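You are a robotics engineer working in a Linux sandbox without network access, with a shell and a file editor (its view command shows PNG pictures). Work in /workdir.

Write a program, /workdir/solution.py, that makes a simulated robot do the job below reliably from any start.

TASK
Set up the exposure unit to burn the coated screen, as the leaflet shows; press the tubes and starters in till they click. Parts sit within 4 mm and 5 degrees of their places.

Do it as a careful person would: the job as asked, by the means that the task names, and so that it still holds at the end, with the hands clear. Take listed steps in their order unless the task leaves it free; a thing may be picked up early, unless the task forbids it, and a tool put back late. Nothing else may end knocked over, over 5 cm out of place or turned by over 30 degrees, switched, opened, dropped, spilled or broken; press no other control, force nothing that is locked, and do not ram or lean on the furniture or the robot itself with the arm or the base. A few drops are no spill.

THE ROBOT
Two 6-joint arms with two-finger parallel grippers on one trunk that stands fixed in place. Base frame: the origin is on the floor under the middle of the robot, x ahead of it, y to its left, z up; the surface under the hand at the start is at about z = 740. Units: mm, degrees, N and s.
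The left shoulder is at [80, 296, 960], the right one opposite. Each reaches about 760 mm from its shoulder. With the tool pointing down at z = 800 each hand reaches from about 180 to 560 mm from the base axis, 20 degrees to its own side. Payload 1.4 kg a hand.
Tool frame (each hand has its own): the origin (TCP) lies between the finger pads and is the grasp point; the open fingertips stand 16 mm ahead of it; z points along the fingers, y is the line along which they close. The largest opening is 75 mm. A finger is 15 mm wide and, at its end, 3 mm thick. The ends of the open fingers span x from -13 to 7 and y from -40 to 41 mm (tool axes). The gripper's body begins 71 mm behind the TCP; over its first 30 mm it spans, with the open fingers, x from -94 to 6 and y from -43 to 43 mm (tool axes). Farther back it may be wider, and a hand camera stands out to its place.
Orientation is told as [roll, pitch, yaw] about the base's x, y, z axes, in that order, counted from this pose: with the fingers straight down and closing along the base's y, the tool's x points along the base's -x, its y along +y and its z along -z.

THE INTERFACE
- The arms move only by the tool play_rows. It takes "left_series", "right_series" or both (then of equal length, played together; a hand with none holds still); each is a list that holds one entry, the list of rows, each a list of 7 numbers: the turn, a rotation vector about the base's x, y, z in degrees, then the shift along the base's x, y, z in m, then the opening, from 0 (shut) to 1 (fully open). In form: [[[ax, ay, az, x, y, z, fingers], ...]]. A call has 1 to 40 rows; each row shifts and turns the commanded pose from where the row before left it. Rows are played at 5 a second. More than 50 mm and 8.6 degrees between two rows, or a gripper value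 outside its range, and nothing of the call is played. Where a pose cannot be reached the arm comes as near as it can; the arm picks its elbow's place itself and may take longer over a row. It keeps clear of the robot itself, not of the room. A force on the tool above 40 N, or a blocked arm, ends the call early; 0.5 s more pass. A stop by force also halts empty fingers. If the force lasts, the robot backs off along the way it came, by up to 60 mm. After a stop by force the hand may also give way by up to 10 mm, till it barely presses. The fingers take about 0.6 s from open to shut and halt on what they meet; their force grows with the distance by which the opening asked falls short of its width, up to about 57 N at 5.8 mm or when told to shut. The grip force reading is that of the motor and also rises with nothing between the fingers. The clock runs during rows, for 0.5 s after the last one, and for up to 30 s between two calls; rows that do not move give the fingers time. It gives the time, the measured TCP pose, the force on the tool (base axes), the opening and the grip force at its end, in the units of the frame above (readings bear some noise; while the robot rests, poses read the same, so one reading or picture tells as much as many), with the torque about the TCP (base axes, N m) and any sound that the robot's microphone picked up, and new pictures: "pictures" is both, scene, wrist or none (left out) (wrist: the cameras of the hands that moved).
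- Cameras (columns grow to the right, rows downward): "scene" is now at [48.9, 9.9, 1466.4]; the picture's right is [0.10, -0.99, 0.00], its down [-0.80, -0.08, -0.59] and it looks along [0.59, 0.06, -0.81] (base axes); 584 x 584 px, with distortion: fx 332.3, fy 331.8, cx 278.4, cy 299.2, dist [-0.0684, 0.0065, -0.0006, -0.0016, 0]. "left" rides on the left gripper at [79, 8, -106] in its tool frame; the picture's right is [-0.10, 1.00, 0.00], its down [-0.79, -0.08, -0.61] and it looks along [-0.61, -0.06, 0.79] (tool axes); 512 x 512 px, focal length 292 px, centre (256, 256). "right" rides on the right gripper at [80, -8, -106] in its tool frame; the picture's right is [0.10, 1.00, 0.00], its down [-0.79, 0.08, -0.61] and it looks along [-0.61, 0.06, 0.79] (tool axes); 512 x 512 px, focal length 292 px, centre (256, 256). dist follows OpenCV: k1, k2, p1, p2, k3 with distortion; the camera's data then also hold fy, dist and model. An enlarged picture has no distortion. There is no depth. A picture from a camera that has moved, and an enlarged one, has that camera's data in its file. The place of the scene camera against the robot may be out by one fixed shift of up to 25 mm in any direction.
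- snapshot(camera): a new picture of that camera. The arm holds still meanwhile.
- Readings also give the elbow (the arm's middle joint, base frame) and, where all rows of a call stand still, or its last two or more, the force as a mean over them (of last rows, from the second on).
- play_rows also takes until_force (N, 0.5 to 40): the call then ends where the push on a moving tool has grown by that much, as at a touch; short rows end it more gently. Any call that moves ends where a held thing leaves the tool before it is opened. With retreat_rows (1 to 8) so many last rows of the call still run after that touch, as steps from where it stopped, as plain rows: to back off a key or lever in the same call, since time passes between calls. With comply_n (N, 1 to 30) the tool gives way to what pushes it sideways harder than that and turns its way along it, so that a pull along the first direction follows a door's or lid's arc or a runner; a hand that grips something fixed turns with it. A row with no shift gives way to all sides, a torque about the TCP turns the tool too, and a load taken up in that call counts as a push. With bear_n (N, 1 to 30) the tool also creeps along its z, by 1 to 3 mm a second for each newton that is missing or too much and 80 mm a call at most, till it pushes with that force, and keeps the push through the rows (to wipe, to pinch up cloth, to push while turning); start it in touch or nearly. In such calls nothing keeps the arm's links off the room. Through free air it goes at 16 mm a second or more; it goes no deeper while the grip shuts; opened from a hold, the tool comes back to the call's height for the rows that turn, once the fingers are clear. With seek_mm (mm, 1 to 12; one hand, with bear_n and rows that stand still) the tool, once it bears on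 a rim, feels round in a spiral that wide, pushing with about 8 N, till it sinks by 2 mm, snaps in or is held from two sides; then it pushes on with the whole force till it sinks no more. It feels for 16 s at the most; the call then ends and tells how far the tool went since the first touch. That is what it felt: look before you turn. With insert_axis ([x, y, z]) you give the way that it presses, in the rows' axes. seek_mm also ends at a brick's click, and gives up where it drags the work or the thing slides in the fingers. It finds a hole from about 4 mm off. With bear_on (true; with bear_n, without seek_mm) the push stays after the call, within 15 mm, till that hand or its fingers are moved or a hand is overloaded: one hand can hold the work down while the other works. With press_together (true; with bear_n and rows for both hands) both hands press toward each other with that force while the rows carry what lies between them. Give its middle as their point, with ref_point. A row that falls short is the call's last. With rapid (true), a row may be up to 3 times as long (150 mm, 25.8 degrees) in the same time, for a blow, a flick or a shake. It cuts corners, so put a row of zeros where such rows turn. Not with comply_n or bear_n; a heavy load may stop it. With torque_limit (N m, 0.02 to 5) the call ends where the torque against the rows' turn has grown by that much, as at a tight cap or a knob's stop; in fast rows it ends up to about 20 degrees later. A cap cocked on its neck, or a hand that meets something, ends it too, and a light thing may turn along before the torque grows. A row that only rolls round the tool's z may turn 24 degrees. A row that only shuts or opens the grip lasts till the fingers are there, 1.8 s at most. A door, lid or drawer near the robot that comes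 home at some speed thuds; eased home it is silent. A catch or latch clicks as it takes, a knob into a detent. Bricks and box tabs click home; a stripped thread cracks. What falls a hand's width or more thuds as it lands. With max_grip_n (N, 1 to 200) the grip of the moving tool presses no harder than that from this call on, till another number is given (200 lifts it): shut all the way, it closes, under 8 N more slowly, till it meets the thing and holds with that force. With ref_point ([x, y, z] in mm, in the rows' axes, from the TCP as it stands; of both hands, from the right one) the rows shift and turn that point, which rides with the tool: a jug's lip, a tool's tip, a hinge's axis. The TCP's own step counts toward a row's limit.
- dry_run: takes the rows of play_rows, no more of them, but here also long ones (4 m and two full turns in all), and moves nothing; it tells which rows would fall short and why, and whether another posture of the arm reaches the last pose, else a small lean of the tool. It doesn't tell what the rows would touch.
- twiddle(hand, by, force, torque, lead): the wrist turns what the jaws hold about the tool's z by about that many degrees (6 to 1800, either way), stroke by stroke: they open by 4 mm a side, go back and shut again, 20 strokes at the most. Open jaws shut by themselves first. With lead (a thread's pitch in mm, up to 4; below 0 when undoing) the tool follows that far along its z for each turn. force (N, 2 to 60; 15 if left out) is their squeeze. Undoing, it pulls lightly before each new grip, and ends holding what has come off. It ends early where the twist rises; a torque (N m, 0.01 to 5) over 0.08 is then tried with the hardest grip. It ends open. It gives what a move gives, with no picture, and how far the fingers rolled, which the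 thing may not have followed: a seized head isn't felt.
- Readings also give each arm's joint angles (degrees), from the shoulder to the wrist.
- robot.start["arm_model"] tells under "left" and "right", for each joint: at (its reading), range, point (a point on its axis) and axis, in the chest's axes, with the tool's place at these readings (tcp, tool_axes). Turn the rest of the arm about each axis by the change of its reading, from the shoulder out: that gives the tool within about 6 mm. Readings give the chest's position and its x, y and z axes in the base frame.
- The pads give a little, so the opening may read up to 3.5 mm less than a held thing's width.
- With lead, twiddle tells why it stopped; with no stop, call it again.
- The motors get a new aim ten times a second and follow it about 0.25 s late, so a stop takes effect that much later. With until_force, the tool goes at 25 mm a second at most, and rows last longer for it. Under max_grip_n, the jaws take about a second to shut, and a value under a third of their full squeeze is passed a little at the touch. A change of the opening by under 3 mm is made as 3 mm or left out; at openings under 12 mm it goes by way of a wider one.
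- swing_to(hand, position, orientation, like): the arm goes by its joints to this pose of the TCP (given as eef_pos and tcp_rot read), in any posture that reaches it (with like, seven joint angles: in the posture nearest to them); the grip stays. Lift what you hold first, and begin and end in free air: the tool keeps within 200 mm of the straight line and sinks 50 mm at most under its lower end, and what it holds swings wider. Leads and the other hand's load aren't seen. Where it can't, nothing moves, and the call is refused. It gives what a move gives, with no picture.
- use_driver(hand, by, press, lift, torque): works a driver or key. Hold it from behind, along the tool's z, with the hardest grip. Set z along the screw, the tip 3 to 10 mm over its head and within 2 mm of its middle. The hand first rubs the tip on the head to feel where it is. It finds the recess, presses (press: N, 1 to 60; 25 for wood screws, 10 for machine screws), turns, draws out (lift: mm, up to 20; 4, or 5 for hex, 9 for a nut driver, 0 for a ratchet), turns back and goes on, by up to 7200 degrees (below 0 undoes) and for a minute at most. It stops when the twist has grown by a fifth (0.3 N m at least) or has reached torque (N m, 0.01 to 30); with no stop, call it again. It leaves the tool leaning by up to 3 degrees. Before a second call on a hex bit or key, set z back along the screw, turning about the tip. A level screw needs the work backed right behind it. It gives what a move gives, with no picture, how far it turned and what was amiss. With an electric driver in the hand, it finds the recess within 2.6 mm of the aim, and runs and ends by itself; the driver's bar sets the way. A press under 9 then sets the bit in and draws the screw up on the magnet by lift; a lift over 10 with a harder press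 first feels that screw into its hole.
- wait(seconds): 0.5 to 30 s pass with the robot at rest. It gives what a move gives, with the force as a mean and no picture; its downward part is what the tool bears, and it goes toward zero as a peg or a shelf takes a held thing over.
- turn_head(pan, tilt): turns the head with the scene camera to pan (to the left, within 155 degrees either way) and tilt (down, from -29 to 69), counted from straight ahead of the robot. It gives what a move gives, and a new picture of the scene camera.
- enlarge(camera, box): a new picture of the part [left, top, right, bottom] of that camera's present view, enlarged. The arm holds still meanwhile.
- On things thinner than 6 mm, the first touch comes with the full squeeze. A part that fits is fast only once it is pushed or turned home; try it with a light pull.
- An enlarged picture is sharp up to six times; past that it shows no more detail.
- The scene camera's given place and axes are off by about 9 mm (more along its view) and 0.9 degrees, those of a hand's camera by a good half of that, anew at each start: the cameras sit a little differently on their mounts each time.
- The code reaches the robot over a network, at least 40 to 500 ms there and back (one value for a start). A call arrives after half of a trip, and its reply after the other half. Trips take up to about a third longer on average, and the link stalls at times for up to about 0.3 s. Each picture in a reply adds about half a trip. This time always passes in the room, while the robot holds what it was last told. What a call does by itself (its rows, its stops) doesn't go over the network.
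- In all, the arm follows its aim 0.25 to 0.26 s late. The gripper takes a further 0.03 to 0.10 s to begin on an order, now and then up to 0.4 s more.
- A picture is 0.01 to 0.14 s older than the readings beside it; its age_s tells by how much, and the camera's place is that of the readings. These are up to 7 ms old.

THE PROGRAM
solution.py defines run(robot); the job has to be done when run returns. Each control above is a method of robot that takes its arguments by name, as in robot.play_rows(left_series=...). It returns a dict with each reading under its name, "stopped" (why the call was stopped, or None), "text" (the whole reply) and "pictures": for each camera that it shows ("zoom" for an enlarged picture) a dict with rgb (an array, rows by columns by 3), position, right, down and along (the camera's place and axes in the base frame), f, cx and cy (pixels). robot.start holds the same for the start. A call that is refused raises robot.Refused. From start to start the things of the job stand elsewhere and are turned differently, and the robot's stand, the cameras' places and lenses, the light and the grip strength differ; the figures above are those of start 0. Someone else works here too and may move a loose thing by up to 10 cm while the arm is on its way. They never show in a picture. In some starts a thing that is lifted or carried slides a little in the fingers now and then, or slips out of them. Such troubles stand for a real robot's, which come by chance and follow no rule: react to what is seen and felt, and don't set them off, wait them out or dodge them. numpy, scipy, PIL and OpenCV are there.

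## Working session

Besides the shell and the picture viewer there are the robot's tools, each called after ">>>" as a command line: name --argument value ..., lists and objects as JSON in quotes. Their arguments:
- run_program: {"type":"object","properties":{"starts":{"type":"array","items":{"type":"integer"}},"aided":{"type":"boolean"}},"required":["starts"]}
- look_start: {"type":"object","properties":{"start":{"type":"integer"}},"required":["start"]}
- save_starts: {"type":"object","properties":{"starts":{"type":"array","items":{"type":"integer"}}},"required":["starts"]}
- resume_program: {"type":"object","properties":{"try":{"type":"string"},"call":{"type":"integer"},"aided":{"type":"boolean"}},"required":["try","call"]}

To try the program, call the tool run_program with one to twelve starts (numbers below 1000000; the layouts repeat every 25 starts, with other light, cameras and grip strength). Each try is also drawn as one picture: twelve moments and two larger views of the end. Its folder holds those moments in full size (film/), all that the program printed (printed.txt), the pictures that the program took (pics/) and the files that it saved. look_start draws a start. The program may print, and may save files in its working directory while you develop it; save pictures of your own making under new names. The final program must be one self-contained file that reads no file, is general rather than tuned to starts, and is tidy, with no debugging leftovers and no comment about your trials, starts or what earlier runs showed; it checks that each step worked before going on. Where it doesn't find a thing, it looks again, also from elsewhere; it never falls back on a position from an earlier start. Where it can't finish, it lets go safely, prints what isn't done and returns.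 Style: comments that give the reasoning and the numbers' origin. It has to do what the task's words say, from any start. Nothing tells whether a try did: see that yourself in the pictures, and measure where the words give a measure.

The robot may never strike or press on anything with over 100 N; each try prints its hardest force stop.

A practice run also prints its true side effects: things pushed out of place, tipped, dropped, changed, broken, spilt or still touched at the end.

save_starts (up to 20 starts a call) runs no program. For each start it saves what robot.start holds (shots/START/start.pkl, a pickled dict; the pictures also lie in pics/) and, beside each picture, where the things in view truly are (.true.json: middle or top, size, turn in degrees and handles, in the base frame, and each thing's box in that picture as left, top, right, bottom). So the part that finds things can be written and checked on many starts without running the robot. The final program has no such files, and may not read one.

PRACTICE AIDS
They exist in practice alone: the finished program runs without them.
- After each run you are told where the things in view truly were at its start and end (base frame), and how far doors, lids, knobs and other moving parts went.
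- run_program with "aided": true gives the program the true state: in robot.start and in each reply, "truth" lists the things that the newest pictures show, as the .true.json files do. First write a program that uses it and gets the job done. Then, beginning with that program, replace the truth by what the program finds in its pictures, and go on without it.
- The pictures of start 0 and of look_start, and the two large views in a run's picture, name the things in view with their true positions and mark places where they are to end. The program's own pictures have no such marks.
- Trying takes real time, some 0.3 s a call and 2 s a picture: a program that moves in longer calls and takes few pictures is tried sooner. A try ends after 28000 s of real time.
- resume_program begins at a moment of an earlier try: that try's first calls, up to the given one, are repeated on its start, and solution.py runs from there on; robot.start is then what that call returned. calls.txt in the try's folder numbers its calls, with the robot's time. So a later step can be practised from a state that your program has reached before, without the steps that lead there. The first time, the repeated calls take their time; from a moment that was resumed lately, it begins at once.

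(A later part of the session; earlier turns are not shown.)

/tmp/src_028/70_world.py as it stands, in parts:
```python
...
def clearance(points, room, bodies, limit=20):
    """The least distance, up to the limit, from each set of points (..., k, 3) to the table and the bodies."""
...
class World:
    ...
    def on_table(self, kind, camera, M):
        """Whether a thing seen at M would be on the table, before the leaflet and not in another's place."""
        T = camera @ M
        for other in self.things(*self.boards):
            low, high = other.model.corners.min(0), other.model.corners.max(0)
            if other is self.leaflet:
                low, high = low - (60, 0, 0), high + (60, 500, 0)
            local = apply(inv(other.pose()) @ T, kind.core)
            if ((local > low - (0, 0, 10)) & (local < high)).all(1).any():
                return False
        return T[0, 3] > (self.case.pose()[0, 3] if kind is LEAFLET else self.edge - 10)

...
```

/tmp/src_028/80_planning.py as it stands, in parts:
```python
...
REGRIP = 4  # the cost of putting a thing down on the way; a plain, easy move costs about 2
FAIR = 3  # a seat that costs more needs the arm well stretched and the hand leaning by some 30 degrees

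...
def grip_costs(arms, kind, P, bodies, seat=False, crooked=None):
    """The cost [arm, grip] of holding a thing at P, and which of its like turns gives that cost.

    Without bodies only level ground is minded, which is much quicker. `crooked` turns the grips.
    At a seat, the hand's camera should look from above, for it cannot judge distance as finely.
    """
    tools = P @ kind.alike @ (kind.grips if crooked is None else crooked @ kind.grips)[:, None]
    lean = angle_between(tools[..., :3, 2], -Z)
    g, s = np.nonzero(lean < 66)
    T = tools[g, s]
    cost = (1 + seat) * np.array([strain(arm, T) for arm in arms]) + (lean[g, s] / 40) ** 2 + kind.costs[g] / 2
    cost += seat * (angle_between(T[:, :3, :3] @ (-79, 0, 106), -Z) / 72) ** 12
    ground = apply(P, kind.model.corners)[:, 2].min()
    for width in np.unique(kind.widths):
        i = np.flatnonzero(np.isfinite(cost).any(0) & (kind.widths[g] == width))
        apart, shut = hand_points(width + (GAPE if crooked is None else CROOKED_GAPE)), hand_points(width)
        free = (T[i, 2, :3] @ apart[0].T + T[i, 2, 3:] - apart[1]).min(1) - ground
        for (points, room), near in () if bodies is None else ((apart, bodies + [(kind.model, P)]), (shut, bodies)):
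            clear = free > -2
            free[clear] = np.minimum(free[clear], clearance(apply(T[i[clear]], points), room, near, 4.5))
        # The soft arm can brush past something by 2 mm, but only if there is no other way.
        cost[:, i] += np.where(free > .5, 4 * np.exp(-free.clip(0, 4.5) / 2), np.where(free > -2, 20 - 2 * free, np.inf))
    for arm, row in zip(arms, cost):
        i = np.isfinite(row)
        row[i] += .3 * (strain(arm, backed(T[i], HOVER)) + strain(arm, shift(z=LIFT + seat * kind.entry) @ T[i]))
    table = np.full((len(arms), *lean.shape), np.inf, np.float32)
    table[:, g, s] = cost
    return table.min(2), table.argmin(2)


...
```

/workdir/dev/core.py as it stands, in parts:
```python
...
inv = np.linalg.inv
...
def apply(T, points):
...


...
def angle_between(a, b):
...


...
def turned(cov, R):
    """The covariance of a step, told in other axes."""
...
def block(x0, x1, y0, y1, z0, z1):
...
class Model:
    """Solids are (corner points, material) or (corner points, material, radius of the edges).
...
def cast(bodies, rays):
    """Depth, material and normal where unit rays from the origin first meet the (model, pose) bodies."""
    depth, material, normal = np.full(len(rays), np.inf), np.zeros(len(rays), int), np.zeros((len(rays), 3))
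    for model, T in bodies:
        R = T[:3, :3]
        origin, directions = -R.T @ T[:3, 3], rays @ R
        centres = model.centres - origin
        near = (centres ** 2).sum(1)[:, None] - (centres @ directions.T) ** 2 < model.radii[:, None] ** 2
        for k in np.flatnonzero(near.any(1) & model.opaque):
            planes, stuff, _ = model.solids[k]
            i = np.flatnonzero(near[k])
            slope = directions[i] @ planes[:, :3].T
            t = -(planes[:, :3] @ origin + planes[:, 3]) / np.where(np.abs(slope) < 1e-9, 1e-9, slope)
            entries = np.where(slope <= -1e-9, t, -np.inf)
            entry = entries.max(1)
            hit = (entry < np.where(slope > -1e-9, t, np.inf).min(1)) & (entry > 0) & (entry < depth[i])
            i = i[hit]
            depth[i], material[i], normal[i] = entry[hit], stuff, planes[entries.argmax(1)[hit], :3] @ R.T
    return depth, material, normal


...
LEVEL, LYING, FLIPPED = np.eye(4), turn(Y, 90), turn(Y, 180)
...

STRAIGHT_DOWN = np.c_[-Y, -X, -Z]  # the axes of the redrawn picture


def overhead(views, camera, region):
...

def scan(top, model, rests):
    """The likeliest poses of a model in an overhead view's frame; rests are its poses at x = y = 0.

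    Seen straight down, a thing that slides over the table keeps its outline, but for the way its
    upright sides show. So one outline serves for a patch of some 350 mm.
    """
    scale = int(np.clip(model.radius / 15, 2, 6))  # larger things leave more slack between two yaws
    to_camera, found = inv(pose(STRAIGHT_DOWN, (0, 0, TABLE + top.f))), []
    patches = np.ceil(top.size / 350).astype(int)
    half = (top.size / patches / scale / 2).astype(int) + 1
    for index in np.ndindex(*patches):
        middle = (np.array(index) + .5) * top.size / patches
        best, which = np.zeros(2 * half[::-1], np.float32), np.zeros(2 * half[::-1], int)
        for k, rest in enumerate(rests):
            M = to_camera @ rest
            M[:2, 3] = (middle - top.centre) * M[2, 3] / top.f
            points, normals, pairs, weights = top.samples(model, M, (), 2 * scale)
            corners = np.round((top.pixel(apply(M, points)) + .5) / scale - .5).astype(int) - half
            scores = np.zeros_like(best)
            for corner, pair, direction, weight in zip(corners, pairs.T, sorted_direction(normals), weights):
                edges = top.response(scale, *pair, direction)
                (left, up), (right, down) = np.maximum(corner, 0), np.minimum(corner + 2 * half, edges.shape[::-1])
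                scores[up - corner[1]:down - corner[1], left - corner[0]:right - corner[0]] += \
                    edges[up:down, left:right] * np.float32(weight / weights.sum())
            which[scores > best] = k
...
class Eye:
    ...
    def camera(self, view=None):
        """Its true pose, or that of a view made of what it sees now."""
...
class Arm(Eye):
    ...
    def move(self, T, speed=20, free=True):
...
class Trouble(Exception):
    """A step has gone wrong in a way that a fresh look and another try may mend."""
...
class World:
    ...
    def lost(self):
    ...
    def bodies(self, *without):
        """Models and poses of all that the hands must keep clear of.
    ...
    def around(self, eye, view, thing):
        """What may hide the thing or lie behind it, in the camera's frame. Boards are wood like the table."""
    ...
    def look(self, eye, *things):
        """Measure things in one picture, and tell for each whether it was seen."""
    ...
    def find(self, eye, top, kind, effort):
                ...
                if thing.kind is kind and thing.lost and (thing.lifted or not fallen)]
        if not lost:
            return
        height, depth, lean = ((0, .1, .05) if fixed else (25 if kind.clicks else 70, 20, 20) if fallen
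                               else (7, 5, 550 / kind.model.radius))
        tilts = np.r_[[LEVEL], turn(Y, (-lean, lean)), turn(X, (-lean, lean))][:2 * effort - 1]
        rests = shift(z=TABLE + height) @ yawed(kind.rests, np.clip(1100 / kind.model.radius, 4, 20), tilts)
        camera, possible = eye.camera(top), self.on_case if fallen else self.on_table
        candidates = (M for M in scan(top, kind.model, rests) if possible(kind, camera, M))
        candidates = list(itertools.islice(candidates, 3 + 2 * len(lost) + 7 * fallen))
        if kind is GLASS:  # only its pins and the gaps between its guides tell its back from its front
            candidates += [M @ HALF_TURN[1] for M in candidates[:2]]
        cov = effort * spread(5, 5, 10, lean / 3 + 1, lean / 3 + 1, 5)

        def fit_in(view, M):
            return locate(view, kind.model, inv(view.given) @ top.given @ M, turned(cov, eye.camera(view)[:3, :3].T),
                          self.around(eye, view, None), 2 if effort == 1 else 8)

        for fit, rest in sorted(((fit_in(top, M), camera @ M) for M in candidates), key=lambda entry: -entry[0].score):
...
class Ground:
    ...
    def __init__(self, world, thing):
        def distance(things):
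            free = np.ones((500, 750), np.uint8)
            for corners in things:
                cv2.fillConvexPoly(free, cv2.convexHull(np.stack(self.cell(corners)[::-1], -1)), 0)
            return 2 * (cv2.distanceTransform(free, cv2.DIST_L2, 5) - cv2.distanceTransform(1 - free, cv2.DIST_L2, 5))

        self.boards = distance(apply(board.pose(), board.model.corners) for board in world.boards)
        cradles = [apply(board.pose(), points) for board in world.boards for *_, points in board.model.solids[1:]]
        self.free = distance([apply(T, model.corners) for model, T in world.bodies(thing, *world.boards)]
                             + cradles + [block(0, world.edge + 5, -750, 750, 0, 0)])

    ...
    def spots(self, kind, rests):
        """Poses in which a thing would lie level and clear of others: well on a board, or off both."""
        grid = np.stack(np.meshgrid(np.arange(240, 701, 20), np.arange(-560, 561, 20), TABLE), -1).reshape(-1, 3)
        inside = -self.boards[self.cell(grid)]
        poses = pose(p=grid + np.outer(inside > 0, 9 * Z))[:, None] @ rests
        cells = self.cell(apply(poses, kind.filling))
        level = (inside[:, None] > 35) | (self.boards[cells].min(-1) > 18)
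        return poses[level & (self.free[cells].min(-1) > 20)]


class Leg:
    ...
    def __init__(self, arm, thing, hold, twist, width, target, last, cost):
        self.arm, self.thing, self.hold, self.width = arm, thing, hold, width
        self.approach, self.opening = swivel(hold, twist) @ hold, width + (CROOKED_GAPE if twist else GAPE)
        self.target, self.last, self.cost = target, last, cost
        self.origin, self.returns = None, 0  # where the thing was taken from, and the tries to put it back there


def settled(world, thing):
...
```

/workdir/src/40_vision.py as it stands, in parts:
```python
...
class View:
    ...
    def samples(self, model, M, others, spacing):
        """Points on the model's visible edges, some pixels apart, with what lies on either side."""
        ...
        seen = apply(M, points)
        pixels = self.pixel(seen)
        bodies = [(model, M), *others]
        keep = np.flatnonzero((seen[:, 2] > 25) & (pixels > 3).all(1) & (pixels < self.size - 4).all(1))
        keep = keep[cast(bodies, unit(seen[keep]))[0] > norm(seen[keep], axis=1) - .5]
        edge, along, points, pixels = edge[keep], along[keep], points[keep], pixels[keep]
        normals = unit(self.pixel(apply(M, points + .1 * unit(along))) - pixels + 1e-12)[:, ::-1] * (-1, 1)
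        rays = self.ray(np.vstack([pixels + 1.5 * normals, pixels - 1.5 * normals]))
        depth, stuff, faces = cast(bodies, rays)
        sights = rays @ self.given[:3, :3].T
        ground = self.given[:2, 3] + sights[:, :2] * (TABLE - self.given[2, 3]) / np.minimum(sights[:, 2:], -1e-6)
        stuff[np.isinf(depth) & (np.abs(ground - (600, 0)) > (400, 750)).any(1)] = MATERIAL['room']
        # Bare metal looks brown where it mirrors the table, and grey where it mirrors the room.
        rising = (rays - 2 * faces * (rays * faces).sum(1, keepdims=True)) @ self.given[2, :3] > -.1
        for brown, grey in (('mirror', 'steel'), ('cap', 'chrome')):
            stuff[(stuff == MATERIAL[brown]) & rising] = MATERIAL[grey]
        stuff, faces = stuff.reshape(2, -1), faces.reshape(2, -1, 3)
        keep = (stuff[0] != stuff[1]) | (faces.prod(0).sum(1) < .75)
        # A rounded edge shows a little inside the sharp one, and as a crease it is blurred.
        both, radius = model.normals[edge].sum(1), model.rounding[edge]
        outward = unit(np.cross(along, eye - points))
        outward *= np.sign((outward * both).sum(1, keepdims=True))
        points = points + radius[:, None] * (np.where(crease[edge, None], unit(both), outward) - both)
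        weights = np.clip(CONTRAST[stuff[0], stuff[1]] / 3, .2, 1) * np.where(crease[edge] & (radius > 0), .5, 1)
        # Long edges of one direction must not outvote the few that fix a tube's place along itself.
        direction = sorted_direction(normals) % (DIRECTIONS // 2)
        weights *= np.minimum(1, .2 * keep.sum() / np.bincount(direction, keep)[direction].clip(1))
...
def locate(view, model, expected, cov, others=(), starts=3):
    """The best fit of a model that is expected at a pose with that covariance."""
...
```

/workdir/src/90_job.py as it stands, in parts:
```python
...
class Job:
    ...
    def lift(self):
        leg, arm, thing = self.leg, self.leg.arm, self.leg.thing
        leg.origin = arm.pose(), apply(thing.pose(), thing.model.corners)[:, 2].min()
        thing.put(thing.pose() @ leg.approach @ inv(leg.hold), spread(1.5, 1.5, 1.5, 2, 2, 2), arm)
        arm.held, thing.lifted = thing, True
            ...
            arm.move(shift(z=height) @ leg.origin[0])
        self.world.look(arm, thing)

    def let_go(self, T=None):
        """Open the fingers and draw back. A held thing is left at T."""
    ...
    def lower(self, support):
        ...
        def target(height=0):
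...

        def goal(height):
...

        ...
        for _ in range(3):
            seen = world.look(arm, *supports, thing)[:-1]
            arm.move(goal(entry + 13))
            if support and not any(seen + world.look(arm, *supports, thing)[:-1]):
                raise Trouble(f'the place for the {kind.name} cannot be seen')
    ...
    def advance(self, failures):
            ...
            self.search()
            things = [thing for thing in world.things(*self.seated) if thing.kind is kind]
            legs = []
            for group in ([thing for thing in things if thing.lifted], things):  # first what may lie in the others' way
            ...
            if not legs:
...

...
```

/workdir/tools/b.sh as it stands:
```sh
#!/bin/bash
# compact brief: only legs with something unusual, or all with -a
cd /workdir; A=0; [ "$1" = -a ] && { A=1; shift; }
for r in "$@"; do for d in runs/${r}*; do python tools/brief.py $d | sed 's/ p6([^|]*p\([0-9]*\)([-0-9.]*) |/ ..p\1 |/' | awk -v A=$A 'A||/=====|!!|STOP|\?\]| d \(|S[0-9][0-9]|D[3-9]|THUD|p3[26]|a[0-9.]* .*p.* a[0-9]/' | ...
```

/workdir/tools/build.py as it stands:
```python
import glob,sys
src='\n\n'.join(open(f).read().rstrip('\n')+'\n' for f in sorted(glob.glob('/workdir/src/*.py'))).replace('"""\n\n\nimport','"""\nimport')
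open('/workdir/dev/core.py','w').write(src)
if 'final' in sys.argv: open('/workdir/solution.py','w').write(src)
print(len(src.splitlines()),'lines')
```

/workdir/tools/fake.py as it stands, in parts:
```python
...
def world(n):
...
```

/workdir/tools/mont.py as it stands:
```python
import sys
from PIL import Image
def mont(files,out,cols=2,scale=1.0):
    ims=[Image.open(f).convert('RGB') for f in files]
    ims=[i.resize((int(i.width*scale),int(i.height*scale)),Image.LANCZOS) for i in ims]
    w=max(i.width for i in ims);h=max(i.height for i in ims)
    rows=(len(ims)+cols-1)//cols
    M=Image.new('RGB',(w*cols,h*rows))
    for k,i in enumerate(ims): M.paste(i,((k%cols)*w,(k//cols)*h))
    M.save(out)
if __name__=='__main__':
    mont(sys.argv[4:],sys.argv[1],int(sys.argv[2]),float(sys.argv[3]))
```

View /workdir/v/a.png

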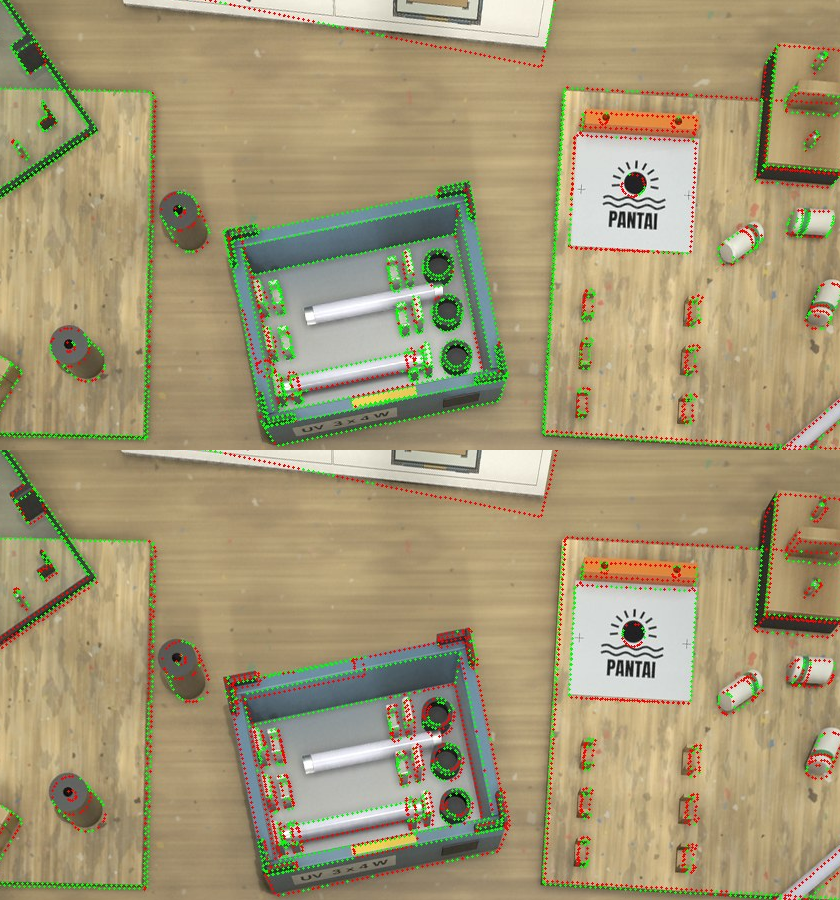

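```bash
cd /workdir && cat > /tmp/e.py <<'E'
import sys;sys.path.insert(0,"/workdir/tools");from ed import *
f='src/20_model.py'
sub(f,'''    """Depth, material and normal where unit rays from the origin first meet the (model, pose) bodies."""
    depth, material, normal = np.full(len(rays), np.inf), np.zeros(len(rays), int), np.zeros((len(rays), 3))
    for model, T in bodies:
''','''    """Depth, body, material and normal where unit rays from the origin first meet the (model, pose) bodies."""
    depth, body = np.full(len(rays), np.inf), np.full(len(rays), -1)
    material, normal = np.zeros(len(rays), int), np.zeros((len(rays), 3))
    for number, (model, T) in enumerate(bodies):
''')
sub(f,'''            depth[i], material[i], normal[i] = entry[hit], stuff, planes[entries.argmax(1)[hit], :3] @ R.T
    return depth, material, normal''','''            depth[i], body[i], material[i] = entry[hit], number, stuff
            normal[i] = planes[entries.argmax(1)[hit], :3] @ R.T
    return depth, body, material, normal''')
f='src/40_vision.py'
sub(f,"depth, stuff, faces = cast(bodies, rays)","_, body, stuff, faces = cast(bodies, rays)")
sub(f,"stuff[np.isinf(depth) & (","stuff[(body < 0) & (")
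sub(f,"""        keep = (stuff[0] != stuff[1]) | (faces.prod(0).sum(1) < .75)
""","""        own = (body == 0).reshape(2, -1).any(0)  # else the edge is that of something in front
        keep = own & ((stuff[0] != stuff[1]) | (faces.prod(0).sum(1) < .75))
""")
f='src/50_finding.py'
sub(f,"""STRAIGHT_DOWN = np.c_[-Y, -X, -Z]  # the axes of the redrawn picture
""","""STRAIGHT_DOWN = np.c_[-Y, -X, -Z]  # the axes of the redrawn picture
BACKDROP = Model([(block(-4000, 4000, -4000, 4000, 2000, 2001), 'room')])  # of no particular colour
""")
sub(f,"def scan(top, model, rests):","def scan(top, model, rests, behind):")
sub(f,"top.samples(model, M, (), 2 * scale)","top.samples(model, M, behind, 2 * scale)")
f='src/70_world.py'
sub(f,"scan(top, kind.model, rests) if","scan(top, kind.model, rests, [(BACKDROP, LEVEL)] * fallen) if")
sub(f,"""            return locate(view, kind.model, inv(view.given) @ top.given @ M, turned(cov, eye.camera(view)[:3, :3].T),
                          self.around(eye, view, None), 2 if effort == 1 else 8)
""","""            fit = locate(view, kind.model, inv(view.given) @ top.given @ M, turned(cov, eye.camera(view)[:3, :3].T),
                         self.around(eye, view, None), 2 if effort == 1 else 8)
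            whole = len(view.samples(kind.model, fit.M, (), 5)[0]) + 1
            fit.score *= min(1, 2 * fit.count / whole)  # what is mostly hidden fits too easily
            return fit
""")
f='src/90_job.py'
sub(f,"""        self.world.look(arm, thing)

    def let_go""","""        if leg.delicate:
            self.world.look(arm, thing)

    def let_go""")
sub(f,"""            seen = world.look(arm, *supports, thing)[:-1]
            arm.move(goal(entry + 13))
""","""            seen = world.look(arm, *supports, thing)[:-1] if leg.delicate else []
            arm.move(goal(entry + 13))
""")
sub(f,"""            things = [thing for thing in world.things(*self.seated) if thing.kind is kind]
""","""            if any(thing.lifted for thing in world.lost()):  # it may lie just where the next one is to go
                raise Trouble(f'the {kind.name} that was in the hand cannot be found')
            things = [thing for thing in world.things(*self.seated) if thing.kind is kind]
""")
f='src/80_planning.py'
sub(f,"""        self.target, self.last, self.cost = target, last, cost
""","""        self.target, self.last, self.cost = target, last, cost
        # To put a round thing on the table its grip is known well enough, and seen end on it would be misjudged.
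        self.delicate = last or not thing.kind.round
""")
sub(f,"""        return poses[level & (self.free[cells].min(-1) > 20)]
""","""        safe = grid[:, :1] > self.edge + 70 * kind.round  # it may roll a little
        return poses[level & safe & (self.free[cells].min(-1) > 20)]
""")
sub(f,"""        self.boards = distance(apply(board""","""        self.edge = world.edge
        self.boards = distance(apply(board""")
E
python /tmp/e.py; python tools/build.py; cp dev/drop.py solution.py; grep -n "cast(" dev/core.py dev/dbg.py
```

```text
1824 lines
dev/core.py:208:def cast(bodies, rays):
dev/core.py:522:        keep = keep[cast(bodies, unit(seen[keep]))[0] > norm(seen[keep], axis=1) - .5]
dev/core.py:526:        _, body, stuff, faces = cast(bodies, rays)
dev/core.py:1236:            if other.kind is kind and np.isfinite(cast([(kind.model, inv(camera) @ other.pose())], rays)[0]).mean() > .5:
```

>>> run_program --starts '[29,30,38]' --aided true

```text
start 29: the program ran to its end; ended at 969 s after 517 calls; force stops 0; side effects: none; picture: runs/035_start29/film.png
truly, at the start (base frame, mm): exposure case middle [361.0, 49.0, 772.0], turned -79.0 degrees; glass plate middle [568.0, 454.0, 764.0], turned 125.0 degrees; film positive middle [505.0, -212.0, 755.0], turned -93.0 degrees; coated screen middle [315.0, 484.0, 759.0], turned -120.0 degrees; pressure pad middle [565.0, -372.0, 772.0], turned -5.0 degrees; steel weight middle [465.0, 229.0, 758.0], turned 77.0 degrees; steel weight middle [334.0, 329.0, 767.0], turned 165.0 degrees; lamp tube middle [260.0, -380.0, 757.0], turned -49.0 degrees; lamp starter middle [385.0, -393.0, 759.0], turned 68.0 degrees; lamp tube middle [333.0, -211.0, 761.0], turned -93.0 degrees;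 lamp starter middle [463.0, -379.0, 759.0], turned 176.0 degrees; lamp tube middle [381.0, -214.0, 761.0], turned -93.0 degrees; lamp starter middle [443.0, -312.0, 759.0], turned 35.0 degrees; lamp board middle [422.0, -282.0, 750.0], turned -93.0 degrees; glass board middle [433.0, 418.0, 744.0], turned -91.0 degrees; folded teal t-shirt middle [455.0, -679.0, 792.0], turned -90.0 degrees
truly, at the end (base frame, mm): exposure case middle [361.0, 49.0, 772.0], turned -79.0 degrees; glass plate middle [568.0, 454.0, 764.0], turned 125.0 degrees; film positive middle [505.0, -211.0, 755.0], turned -93.0 degrees; coated screen middle [315.0, 484.0, 759.0], turned -120.0 degrees; pressure pad middle [564.0, -372.0, 772.0], turned -5.0 degrees; steel weight middle [465.0, 229.0, 758.0], turned 77.0 degrees; steel weight middle [334.0, 329.0, 767.0], turned 165.0 degrees; lamp tube middle [402.0, 82.0, 768.0], turned 101.0 degrees; lamp starter middle [384.0, -393.0, 759.0], turned 68.0 degrees; lamp tube middle [358.0, 73.0, 768.0], turned -79.0 degrees; lamp starter middle [333.0, -36.0, 770.0], turned 151.0 degrees; lamp tube middle [313.0, 64.0, 768.0], turned -79.0 degrees; lamp starter middle [414.0, -26.0, 779.0], turned -65.0 degrees
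Trying again: something has slipped out of the right hand
Trying again: the starter is not where it was
Trying again: something has slipped out of the right hand
Trying again: the starter is not where it was
Trying again: the starter is not where it was
Trying again: the starter is not where it was
Trying again: the starter is not where it was
Trying again: the starter is not where it was
Trying again: the starter is not where it was
Giving up: it went wrong too often
Not put in: starter, starter, glass, film, screen, pad, weight, weight

start 30: the program ran to its end; ended at 1000 s after 906 calls; force stops 0; side effects: none; picture: runs/035_start30/film.png
truly, at the start (base frame, mm): exposure case middle [464.0, -52.0, 772.0], turned -175.0 degrees; glass plate middle [542.0, 324.0, 764.0], turned -88.0 degrees; film positive middle [544.0, -245.0, 755.0], turned -90.0 degrees; coated screen middle [366.0, 362.0, 759.0], turned -88.0 degrees; pressure pad middle [613.0, -445.0, 772.0], turned 145.0 degrees; steel weight middle [264.0, 245.0, 757.0], turned 84.0 degrees; steel weight middle [308.0, 178.0, 767.0], turned 36.0 degrees; lamp tube middle [325.0, -266.0, 761.0], turned -90.0 degrees; lamp starter middle [415.0, -294.0, 759.0], turned 87.0 degrees; lamp tube middle [373.0, -266.0, 761.0], turned -90.0 degrees; lamp starter middle [342.0, -460.0, 759.0], turned -61.0 degrees; lamp tube middle [446.0, -415.0, 757.0], turned -38.0 degrees; lamp starter middle [270.0, -362.0, 750.0], turned 165.0 degrees; lamp board middle [466.0, -331.0, 750.0], turned -90.0 degrees; glass board middle [467.0, 321.0, 744.0], turned -88.0 degrees
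truly, at the end (base frame, mm): exposure case middle [464.0, -52.0, 772.0], turned -175.0 degrees; glass plate middle [542.0, 324.0, 764.0], turned -88.0 degrees; film positive middle [543.0, -245.0, 755.0], turned -90.0 degrees; coated screen middle [366.0, 362.0, 759.0], turned -88.0 degrees; pressure pad middle [613.0, -445.0, 772.0], turned 145.0 degrees; steel weight middle [264.0, 245.0, 757.0], turned 84.0 degrees; steel weight middle [308.0, 178.0, 767.0], turned 36.0 degrees; lamp tube middle [484.0, -6.0, 768.0], turned -175.0 degrees; lamp starter middle [415.0, -294.0, 759.0], turned 87.0 degrees; lamp tube middle [485.0, -84.0, 756.0], turned 40.0 degrees; lamp starter middle [341.0, -460.0, 759.0], turned -61.0 degrees; lamp tube middle [449.0, -420.0, 757.0], turned -37.0 degrees; lamp starter middle [270.0, -362.0, 751.0], turned 165.0 degrees
Trying again: something has slipped out of the right hand
Trying again: the tube does not go in
Trying again: the tube does not go in
Trying again: the tube does not go in
Trying again: the tube does not go in
Trying again: the tube does not go in
Trying again: the tube does not go in
Trying again: the tube does not go in
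Giving up: it went wrong too often
Trying again: the right arm fell short
Not put in: tube, tube, starter, starter, starter, glass, film, screen, pad, weight, weight

start 38: the program ran to its end; ended at 1387 s after 889 calls; force stops 0; side effects: uv weight on the floor; picture: runs/035_start38/film.png
truly, at the start (base frame, mm): exposure case middle [457.0, 68.0, 772.0], turned 8.0 degrees; glass plate middle [660.0, 413.0, 764.0], turned 76.0 degrees; film positive middle [568.0, -237.0, 755.0], turned -85.0 degrees; coated screen middle [409.0, 501.0, 759.0], turned -105.0 degrees; pressure pad middle [692.0, -381.0, 771.0], turned -13.0 degrees; steel weight middle [449.0, 252.0, 767.0], turned 150.0 degrees; steel weight middle [383.0, 192.0, 757.0], turned 175.0 degrees; lamp tube middle [369.0, -250.0, 761.0], turned -89.0 degrees; lamp starter middle [477.0, -392.0, 759.0], turned 172.0 degrees; lamp tube middle [417.0, -250.0, 761.0], turned -89.0 degrees; lamp starter middle [354.0, -421.0, 759.0], turned -120.0 degrees; lamp tube middle [465.0, -249.0, 761.0], turned -89.0 degrees; lamp starter middle [523.0, -401.0, 759.0], turned 66.0 degrees; glass board middle [522.0, 381.0, 744.0], turned -90.0 degrees; lamp board middle [511.0, -314.0, 750.0], turned -89.0 degrees; folded teal t-shirt middle [555.0, -679.0, 792.0], turned -90.0 degrees
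truly, at the end (base frame, mm): exposure case middle [457.0, 68.0, 772.0], turned 8.0 degrees; glass plate middle [458.0, 68.0, 811.0], turned 8.0 degrees; film positive middle [455.0, 80.0, 806.0], turned 7.0 degrees; coated screen middle [459.0, 65.0, 811.0], turned -172.0 degrees; pressure pad middle [459.0, 64.0, 826.0], turned 8.0 degrees; steel weight middle [423.0, 58.0, 845.0], turned 61.0 degrees; lamp tube middle [433.0, 66.0, 768.0], turned -172.0 degrees; lamp starter middle [534.0, 79.0, 770.0], turned 92.0 degrees; lamp tube middle [439.0, 21.0, 768.0], turned -172.0 degrees; lamp starter middle [540.0, 35.0, 770.0], turned -74.0 degrees; lamp tube middle [427.0, 110.0, 768.0], turned -172.0 degrees; lamp starter middle [528.0, 124.0, 770.0], turned -120.0 degrees
Trying again: something has slipped out of the right hand
Trying again: something has slipped out of the left hand
Trying again: something has slipped out of the left hand
Trying again: something has slipped out of the right hand
Trying again: something has slipped out of the left hand
Trying again: the pad is not where it was
Trying again: something has slipped out of the left hand
Trying again: something has slipped out of the left hand
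Trying again: there is no weight that can be brought to its place
Trying again: there is no weight that can be brought to its place
Trying again: there is no weight that can be brought to its place
Trying again: there is no weight that can be brought to its place
Trying again: there is no weight that can be brought to its place
Trying again: there is no weight that can be brought to its place
Trying again: there is no weight that can be brought to its place
Trying again: there is no weight that can be brought to its place
Giving up: it went wrong too often
Not put in: weight
```

```bash
cd /workdir && W=330 tools/b.sh 035 | awk '!s[substr($0,index($0," "),45)]++' ; grep -h DROPPED runs/035*/log.txt
```

```text
===== runs/035_start29
c88 c (right 2.2 T 10) tube L23 !!something has slipped out of the right hand') EMPTY | i i [tube?] [tube?] [tube?] S28 [tube?] [tube?] [tube?] S29 [tube?] [tube?] [tube] S30 i ?tub31 ?tub32 [tube?] [tube?] [tube] S33 i
c290 c (right 15.3 F 0) starter L53 ?sta53 !!the starter is not where it was') EMPTY | i i ?sta55 ?sta56 [star] S57 i
c360 c (right 1.1 T 5) starter L65 !!something has slipped out of the right hand') EMPTY | i i [star?] [star?] [star] S70 i ?sta71 ?sta72 [star?] [star?] [star] S73 i [star?] [star?] [star] S74 i ?sta75 ?sta76 [star?] [star?] [star] S77 i
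c438 c (right 21.5 F 35) starter L79 ?sta79 !!the starter is not where it was') EMPTY | i i
c451 c (right 23.1 F 35) starter L82 ?sta82 !!the starter is not where it was') EMPTY | i i
c464 c (right 40.6 F 35) starter L85 ?sta85 !!the starter is not where it was') EMPTY | i i
c477 c (right 40.8 F 35) starter L88 ?sta88 !!the starter is not where it was') EMPTY | i i
c490 c (right 25.7 F 35) starter L91 ?sta91 !!the starter is not where it was') EMPTY | i i
c503 c (right 23.1 F 35) starter L94 ?sta94 !!the starter is not where it was') EMPTY | i i
===== runs/035_start30
 [case] [leaf] [glas] [film] [scre] [pad] [tube] [star] [weig?] [weig] S1 i i i i ?wei9 ?wei10 i i i i i i i i [weig] S19 i
c116 c (right 3.1 T 10) tube L26 !!something has slipped out of the right hand') EMPTY | i i [tube] S31 i
c153 c (right 3.9 T 10) tube L33 a1.1 p6(0.5) p9(0.8) p12(0.9) p16(1.7) p20(2.1) p24(3.1) p28(4.9) p32(9.8) p36(13.9) STOP(c188 the arm was blocked; the comma) p0(3.6) a1.9 a1.1 p6(0.6) p9(0.7) p12(1.1) p16(1.9) p20(2.4) p24(3.2) p28(4.5) p32(9.) p36(10.8) STOP(c213 the arm was blocked; the comma) p0(0.8) a0.4 p6(1.) p9(1.7) p12
c254 c (right 4.0 T 20) tube L44 a1.1 p6(-0.4) p9(0.4) p12(0.6) p16(1.7) p20(3.7) p24(4.6) p28(9.) p32(10.4) STOP(c288 the arm was blocked; the comma) p36(-1.2) p0(0.3) a0.9 p6(-0.6) p9(0.2) p12(1.4) p16(1.9) p20(2.4) p24(4.5) p28(7.) p32(10.5) STOP(c314 the arm was blocked; the comma) p36(-0.7) p0(0.6) a1.8 a0.9 p6(-0.1) p9(0.7
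c359 c (right 4.1 T 20) tube L55 a2.0 a1.7 a1.4 p6(-1.2) p9(0.3) p12(1.) p16(1.3) p20(2.5) p24(4.2) p28(8.9) p32(10.1) STOP(c395 the arm was blocked; the comma) p36(-1.) p0(0.) a1.1 p6(0.1) p9(0.2) p12(1.) p16(1.6) p20(2.3) p24(4.7) p28(7.2) p32(10.5) STOP(c421 the arm was blocked; the comma) p36(-0.3) p0(1.) a1.3 a2.0 a1.5 p6(0
c466 c (right 4.8 T 10) tube L66 a2.0 a1.9 a1.0 p6(0.6) p9(1.2) p12(1.9) p16(2.3) p20(3.2) p24(3.7) p28(6.2) p32(11.7) p36(14.3) STOP(c503 the arm was blocked; the comma) p0(3.9) a0.5 p6(1.2) p9(1.6) p12(1.7) p16(2.6) p20(3.3) p24(5.) p28(5.5) p32(9.6) p36(11.8) STOP(c529 the arm was blocked; the comma) p0(1.5) a1.1 p6(0.6) p9(1
c571 c (right 3.5 T 10) tube L77 a0.4 p6(0.6) p9(0.9) p12(1.6) p16(2.) p20(2.5) p24(4.3) p28(5.2) p32(7.3) p36(11.6) p0(-10.2) a2.3 a0.4 p6(1.9) p9(2.7) p12(3.2) p16(3.7) p20(4.2) p24(5.2) p28(6.8) p32(10.) p36(12.4) STOP(c636 the arm was blocked; the comma) p0(2.2) a2.0 a1.8 a1.7 p6(2.3) p9(2.5) p12(3.) p16(3.8) p20(4.3) p24(5.
c680 c (right 4.5 T 20) tube L88 a3.5 a2.5 a1.0 p6(-0.6) p9(0.1) p12(0.4) p16(1.4) p20(2.2) p24(4.4) p28(5.5) p32(9.9) STOP(c718 the arm was blocked; the comma) p36(-0.5) p0(1.3) a1.9 a1.1 p6(-1.2) p9(-0.2) p12(1.2) p16(2.1) p20(4.) p24(5.) p28(5.2) p32(8.4) p36(11.7) STOP(c748 the arm was blocked; the comma) p0(-0.3) a0.3 p6(-0
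c792 c (right 4.7 T 20) tube L99 a0.5 p6(-0.4) p9(0.2) p12(1.2) p16(1.7) p20(3.) p24(4.9) p28(5.6) p32(10.8) STOP(c828 the arm was blocked; the comma) p36(-0.) p0(0.4) a2.6 a0.9 p6(-0.6) p9(0.) p12(1.1) p16(2.) p20(4.4) p24(5.4) p28(10.1) p32(11.1) STOP(c856 the arm was blocked; the comma) p36(-0.8) p0(-0.) a2.2 a1.8 a0.7 p6(-0.
===== runs/035_start38
 [case] [leaf?] [leaf] [glas] [film] [scre] [pad] [tube] [star] [weig] S1 i i i i i i i i i i i i
c97 c (right 3.1 T 10) tube L23 !!something has slipped out of the right hand') EMPTY | i i [tube?] [tube?] [tube] S28 i
c270 c (left 2.2 T 25) starter L51 !!something has slipped out of the left hand') EMPTY | i i [star?] [star?] [star] S56 i
c473 c (left 4.9 T 30) glass L80 !!something has slipped out of the left hand') EMPTY | i i [glas?] [glas?] [glas] S85 i
c534 c (right 8.3 T 30) film L93 !!something has slipped out of the right hand') EMPTY | i i [film?] [film?] [film] S98 i
c609 c (left 2.3 T 20) screen L106 !!something has slipped out of the left hand') EMPTY | i i [scre?] [scre?] [scre] S111 i
c673 c (right 8.4 T 40) pad L119 ?pad119 !!the pad is not where it was') EMPTY | i i
c710 c (left 3.2 T 30) pad L127 !!something has slipped out of the left hand') EMPTY | i i [pad?] [pad?] [pad] S132 i
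c748 c (left 3.2 T 20) pad L134 a1.0 | D3.1
c777 c (left 1.1 T 5) weight L140 !!something has slipped out of the left hand') EMPTY | i i [weig?] [weig] S145 i ?wei146 ?wei147 [weig?] [weig] S148 i ?wei149 ?wei150 [weig?] [weig?] [weig] S151 i
c851 c (left 5.4 T 40) weight L153 a2.7 a2.0 a0.3 | D2.2 !!there is no weight that can be brought to its place !!there is no weight that can be brought to its place !!there is no weight that can be brought to its place !!there is no weight that can be brought to its place !!there is no weight that can be brought to its place !!t
DROPPED tube ([391.0, 34.0, 760.0], None)
DROPPED starter ([414.0, -26.0, 779.0], None)
DROPPED tube ([484.0, -84.0, 756.0], None)
DROPPED tube ([439.0, 21.0, 768.0], None)
DROPPED starter ([540.0, 35.0, 770.0], None)
DROPPED glass ([400.0, 116.0, 816.0], None)
DROPPED film ([418.0, 16.0, 820.0], None)
DROPPED screen ([463.0, 120.0, 829.0], None)
DROPPED pad ([415.0, 87.0, 847.0], None)
DROPPED weight ([384.0, 192.0, 757.0], None)
```

```bash
cd /workdir && grep "find.*tube\|look.* tube" runs/035_start30/log.txt | head -22 | cut -c1-200; grep "find.*\(tube\|star\)" runs/035_start29/log.txt | grep -v "\[None\] \[\]" | tail -n +3| cut -c1-170|grep " 3 "; python tools/mont.py v/a.png 4 .6 runs/035_start29/ov/0{66,78,79,80,81,53}.jpg runs/035_start30/ov/0{32,33}.jpg
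```

```text
  find scene tube 1 [array([ 320., -252.,  766.]), array([ 368., -251.,  766.]), array([ 439., -396.,  768.])] [0.79, 0.86, 0.88, 0.0, 0.0, 0.29, 0.57, 0.25, 0.2, 0.9, 0.89, 0.88]
  look12 right tube True sc [0.94] n 236 innov [ 2.4 -3.5 -8.3 -2.4 -0.1 -0.3] moved [ 2.3 -2.7 -7.6 -2.2 -0.  -0.3]
  look13 right tube True sc [0.9] n 232 innov [ 0.1 -3.5 -8.  -1.4 -0.  -0.6] moved [ 0.4 -3.  -7.3 -1.2 -0.  -0.6]
  look16 right tube True sc [0.92] n 235 innov [  1.   -5.8 -14.4  -0.6  -0.7   0.4] moved [  1.8  -5.1 -13.4  -0.4  -0.5   0.2]
  look21 right tube True sc [0.9] n 247 innov [-1.9  0.9 -0.8 -0.2  0.   0.1] moved [-0.7  0.6 -0.5 -0.  -0.  -0. ]
  look22 right tube True sc [0.89] n 253 innov [ 0.1  0.6  0.2  0.1 -0.  -0. ] moved [ 0.1  0.2  0.1  0.1  0.  -0. ]
  look23 right tube True sc [0.82] n 183 innov [-0.5  0.3  0.   0.1  0.   0.1] moved [-0.5  0.3  0.   0.1 -0.   0.1]
  look24 right tube True sc [0.73, 0.84] n 93 innov [ 0.  -0.7  2.2  0.2 -1.8 -0.4] moved [-0.  -0.2  0.4  0.  -0.3 -0.1]
  look25 right tube True sc [0.76, 0.76] n 93 innov [ 0.6  0.2  0.3 -0.   0.2 -0. ] moved [ 0.2  0.   0.  -0.   0.  -0. ]
  look26 right tube True sc [0.92] n 250 innov [ 0.5 -0.7  0.  -0.6 -0.  -0. ] moved [ 0.3 -0.3 -0.2 -0.4 -0.  -0. ]
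  look27 right tube True sc [0.91] n 251 innov [-0.3  0.1 -0.3 -0.3 -0.   0. ] moved [-0.1  0.  -0.3 -0.1 -0.  -0. ]
  look28 right tube True sc [0.86] n 185 innov [-1.   0.   0.5 -0.1  0.  -0.2] moved [-1.  -0.   0.5 -0.1 -0.  -0.2]
  find scene tube 1 [array([ 755., -159.,  754.])] [0.0, 0.52, 0.0, 0.26, 0.32, 0.57]
  look32 right tube True sc [0.59, 0.61] n 227 innov [ 5.1 -7.  -8.2 -2.5 -0.4 -3.3] moved [ 6.5 -5.5 -8.5 -1.1 -0.3 -0.9]
  look33 right tube True sc [0.91] n 247 innov [ 0.6 -0.8  1.1 -0.   0.  -0.2] moved [ 0.3 -0.3  0.7  0.1  0.1 -0.1]
  look34 right tube True sc [0.93] n 251 innov [-0.2 -0.3  0.1  0.1  0.1 -0.1] moved [-0.1 -0.1  0.   0.   0.1 -0. ]
  look35 right tube True sc [0.83] n 191 innov [-0.9  0.3  0.4  0.2  0.2  0.3] moved [-0.8  0.2  0.3  0.1  0.2  0.3]
  look36 right tube True sc [0.83] n 92 innov [ 0.2 -0.1  0.2  0.  -0.   0. ] moved [ 0. -0.  0.  0.  0.  0.]
  look37 right tube True sc [0.89] n 92 innov [ 0.1 -0.1  0.1  0.  -0.   0. ] moved [ 0. -0.  0.  0. -0.  0.]
  look38 right tube True sc [0.68, 0.86] n 100 innov [ 0.   0.3  4.7  0.2 -2.1 -0.2] moved [ 0.1  0.3  4.6  0.2 -2.1 -0.2]
  look39 right tube True sc [0.84] n 94 innov [ 0.5 -0.8  0.3 -0.   0.1  0. ] moved [ 0.3 -0.4  0.1  0.   0.   0. ]
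  look40 right tube True sc [0.72, 0.8] n 94 innov [-0.2  0.1  2.1  0.2 -1.6  0.1] moved [-0.1  0.   0.8  0.1 -0.6  0. ]
  find scene tube 3 [None] [0.53, 0.48, 0.56, 0.62, 0.27, 0.3, 0.28, 0.46, 0.25, 0.32, 0.4, 0.24, 0.29, 0.48, 0.5, 0.29, 0.06, 0.31]
  find scene tube 3 [None] [0.55, 0.5, 0.34, 0.4, 0.35, 0.3, 0.42, 0.31, 0.24, 0.36, 0.2, 0.08, 0.49, 0.36, 0.37]
  find scene tube 3 [array([385.,  38., 773.])] [0.42, 0.46, 0.24, 0.33, 0.26, 0.35, 0.42, 0.47, 0.38, 0.28, 0.44, 0.35, 0.34, 0.36, 0.59]
  find left tube 3 [array([395.,  35., 762.])] [0.0, 0.34, 0.62, 0.24, 0.31, 0.25, 0.44, 0.4, 0.17, 0.5, 0.34, 0.43, 0.73]
  find scene starter 3 [array([422., -23., 790.])] [0.82, 0.83, 0.79, 0.28, 0.32, 0.35, 0.12, 0.42, 0.3, 0.42, 0.73, 0.59, 0.73]
  find scene starter 3 [array([429., -21., 779.])] [0.8, 0.73, 0.63, 0.75, 0.35, 0.65, 0.61, 0.45, 0.78, 0.45, 0.55, 0.85, 0.71]
  find scene starter 3 [array([307.,  -1., 781.])] [0.68, 0.36, 0.69, 0.57, 0.36, 0.46, 0.74, 0.53, 0.56, 0.77, 0.3, 0.25, 0.69]
  find left starter 3 [array([416., -22., 799.])] [0.65, 0.16, 0.21, 0.54, 0.48, 0.0, 0.53, 0.29, 0.39, 0.69, 0.27, 0.35, 0.44, 0.68]
```

View /workdir/v/a.png

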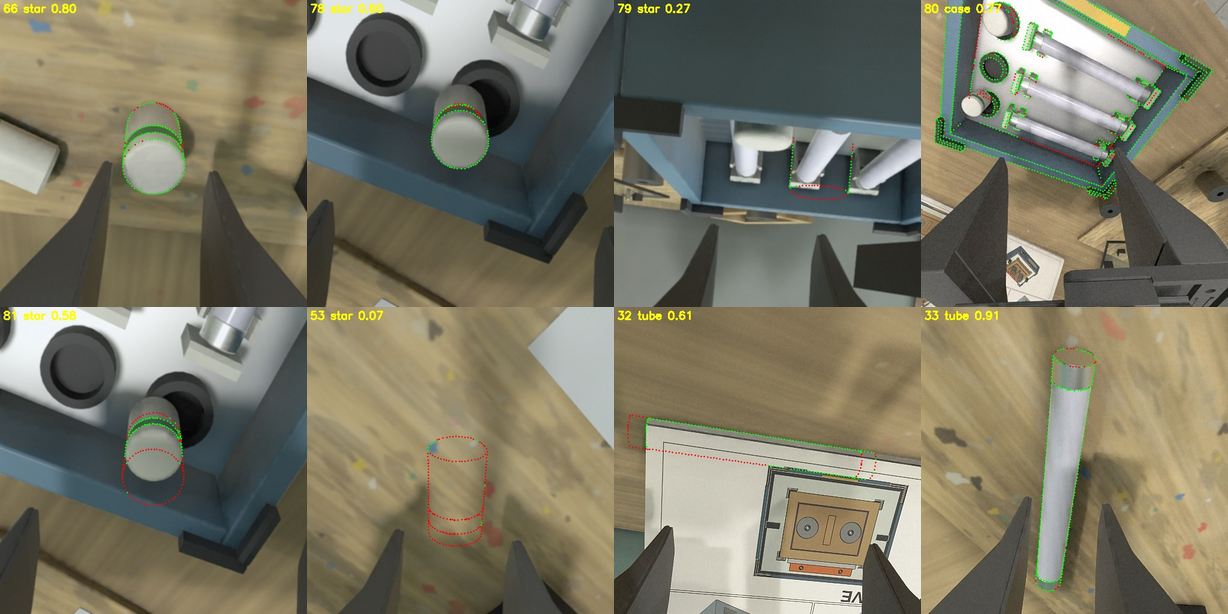

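```bash
cd /workdir && cat tools/fake.py dev/dbg.py | head -90; ls runs/035_start29/*.pkl; grep -n "survey picture\|CHECKP" runs/035_start29/log.txt | head -12; ls runs/035_start29/pics | sed -n '/^11[0-9]\|^12[0-9]/p' | grep png | tr '\n' ' '
```

```text
import sys;sys.path.insert(0,'/workdir/dev')
from dbg import *
import core
NAMES=dict(glass='plate',film='positive')
class Fake:
    def __init__(s,n):
        s.start=pickle.load(open(f'/workdir/shots/{n}/start.pkl','rb'));s.L=pickle.load(open(f'/workdir/runs/008_start{n}/log.pkl','rb'))
        s.truth=pickle.load(open(f'/workdir/runs/008_start{n}/truth.pkl','rb'))+[t for t in json.load(open(f'/workdir/shots/{n}/pics/000_scene.true.json'))['things']]
def world(n):
    r=Fake(n);w=World(r)
    for a in w.arms: a.note(dict(r.L[0]['read'],text=''))
    V=[View(e['pic']) for e in r.L if e['name'] in('scene','tile')];w.head.given=V[0].given
    w.top=overhead(V,V[0].given,REGION);w.head.picture=lambda p,m:pick(r,w,p);w.truth=r.truth
    return w
def pick(r,w,p):
    c=p.mean(0)
    if np.ptp(p,axis=0).max()>290: return w.top
    e=min((e for e in r.L if e['name'].startswith('z_')),key=lambda e:norm(e['truth']['centre']-c))
    return View(e['pic']) if norm(e['truth']['centre']-c)<50 else w.top
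from core import *
import pickle,time,json
from PIL import Image
np.set_printoptions(precision=2,suppress=True,linewidth=170)
def draw(view,items,zoom=1,text='',gamma=.75):
    """items: (model, M, others)"""
    im=cv2.resize((255*(view.rgb/255.)**gamma).astype(np.uint8),None,fx=zoom,fy=zoom,interpolation=cv2.INTER_CUBIC)
    for model,M,others in items:
        if not len(model.edges): continue
        P,n,pairs,w=view.samples(model,M,others,5)
        if not len(P): continue
        u=view.pixel(apply(M,P));s,pl=view.peaks(u,n,pairs,3);like=(s*np.exp(-.5*(pl/1.2)**2)).max(1)
        for q,l in zip(u,like): cv2.circle(im,tuple(int(x*16) for x in((q+.5)*zoom-.5)),16,(0,255,0) if l>.4 else (255,0,0),-1,shift=4)
    cv2.putText(im,text,(5,20),0,.6,(255,255,0),2)
    return im
def sheet(ims,cols,f='/workdir/v/a.png',size=None):
    if size: ims=[cv2.resize(i,(size,size),interpolation=cv2.INTER_AREA) for i in ims]
    h=max(i.shape[0] for i in ims);n=max(i.shape[1] for i in ims);M=np.zeros((h*((len(ims)+cols-1)//cols),n*cols,3),np.uint8)
    for k,i in enumerate(ims): M[k//cols*h:k//cols*h+i.shape[0],k%cols*n:k%cols*n+i.shape[1]]=i
    Image.fromarray(M).save(f)
def readpose(r,h): return pose(Rotation.from_euler('xyz',r[h+'_tcp_rot'],degrees=True).as_matrix()@DOWN[:3,:3],r[h+'_eef_pos'])
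STARTS=[0,1,2,3,4,5,7,8,11,12,13,14]
runs/035_start29/ck_198.pkl
runs/035_start29/ck_2.pkl
runs/035_start29/ck_232.pkl
runs/035_start29/ck_290.pkl
runs/035_start29/ck_61.pkl
runs/035_start29/ck_88.pkl
3:CHECKPOINT 2
18:  survey picture 1
79:CHECKPOINT 61
147:CHECKPOINT 88
208:  survey picture 28
212:  survey picture 29
216:  survey picture 30
227:  survey picture 33
311:CHECKPOINT 198
392:CHECKPOINT 232
534:CHECKPOINT 290
573:  survey picture 57
113_zoom.png 115_zoom.png 123_zoom.png 126_scene.png 127_right.png 
```

```bash
cd /workdir && cat > /tmp/e.py <<'E'
import sys;sys.path.insert(0,"/workdir/tools");from ed import *
f='src/80_planning.py'
sub(f,"""    cost += seat * (angle_between(T[:, :3, :3] @ (-79, 0, 106), -Z) / 72) ** 12
""","""    cost += seat * (angle_between(T[:, :3, :3] @ LENS, Z) / 72) ** 12
    if kind.round and bodies and not seat:  # a wall of the case may hide so small a thing altogether
        cost += 5 * (clearance(apply(T, np.outer(np.linspace(.15, .8, 9), LENS)), 0, bodies, 1) < 0)
""")
sub(f,"""FAIR = 3 ""","""LENS = np.array([79, 0, -106])  # where a hand's camera is on the tool
FAIR = 3 """)
f='src/70_world.py'
sub(f,"low, high = low - (60, 0, 0), high + (60, 500, 0)","low, high = low - (60, 25, 0), high + (60, 500, 0)  # its lower edge passes for a tube")
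E
python /tmp/e.py; python tools/build.py; cp dev/full.py solution.py
```

```text
1827 lines
```

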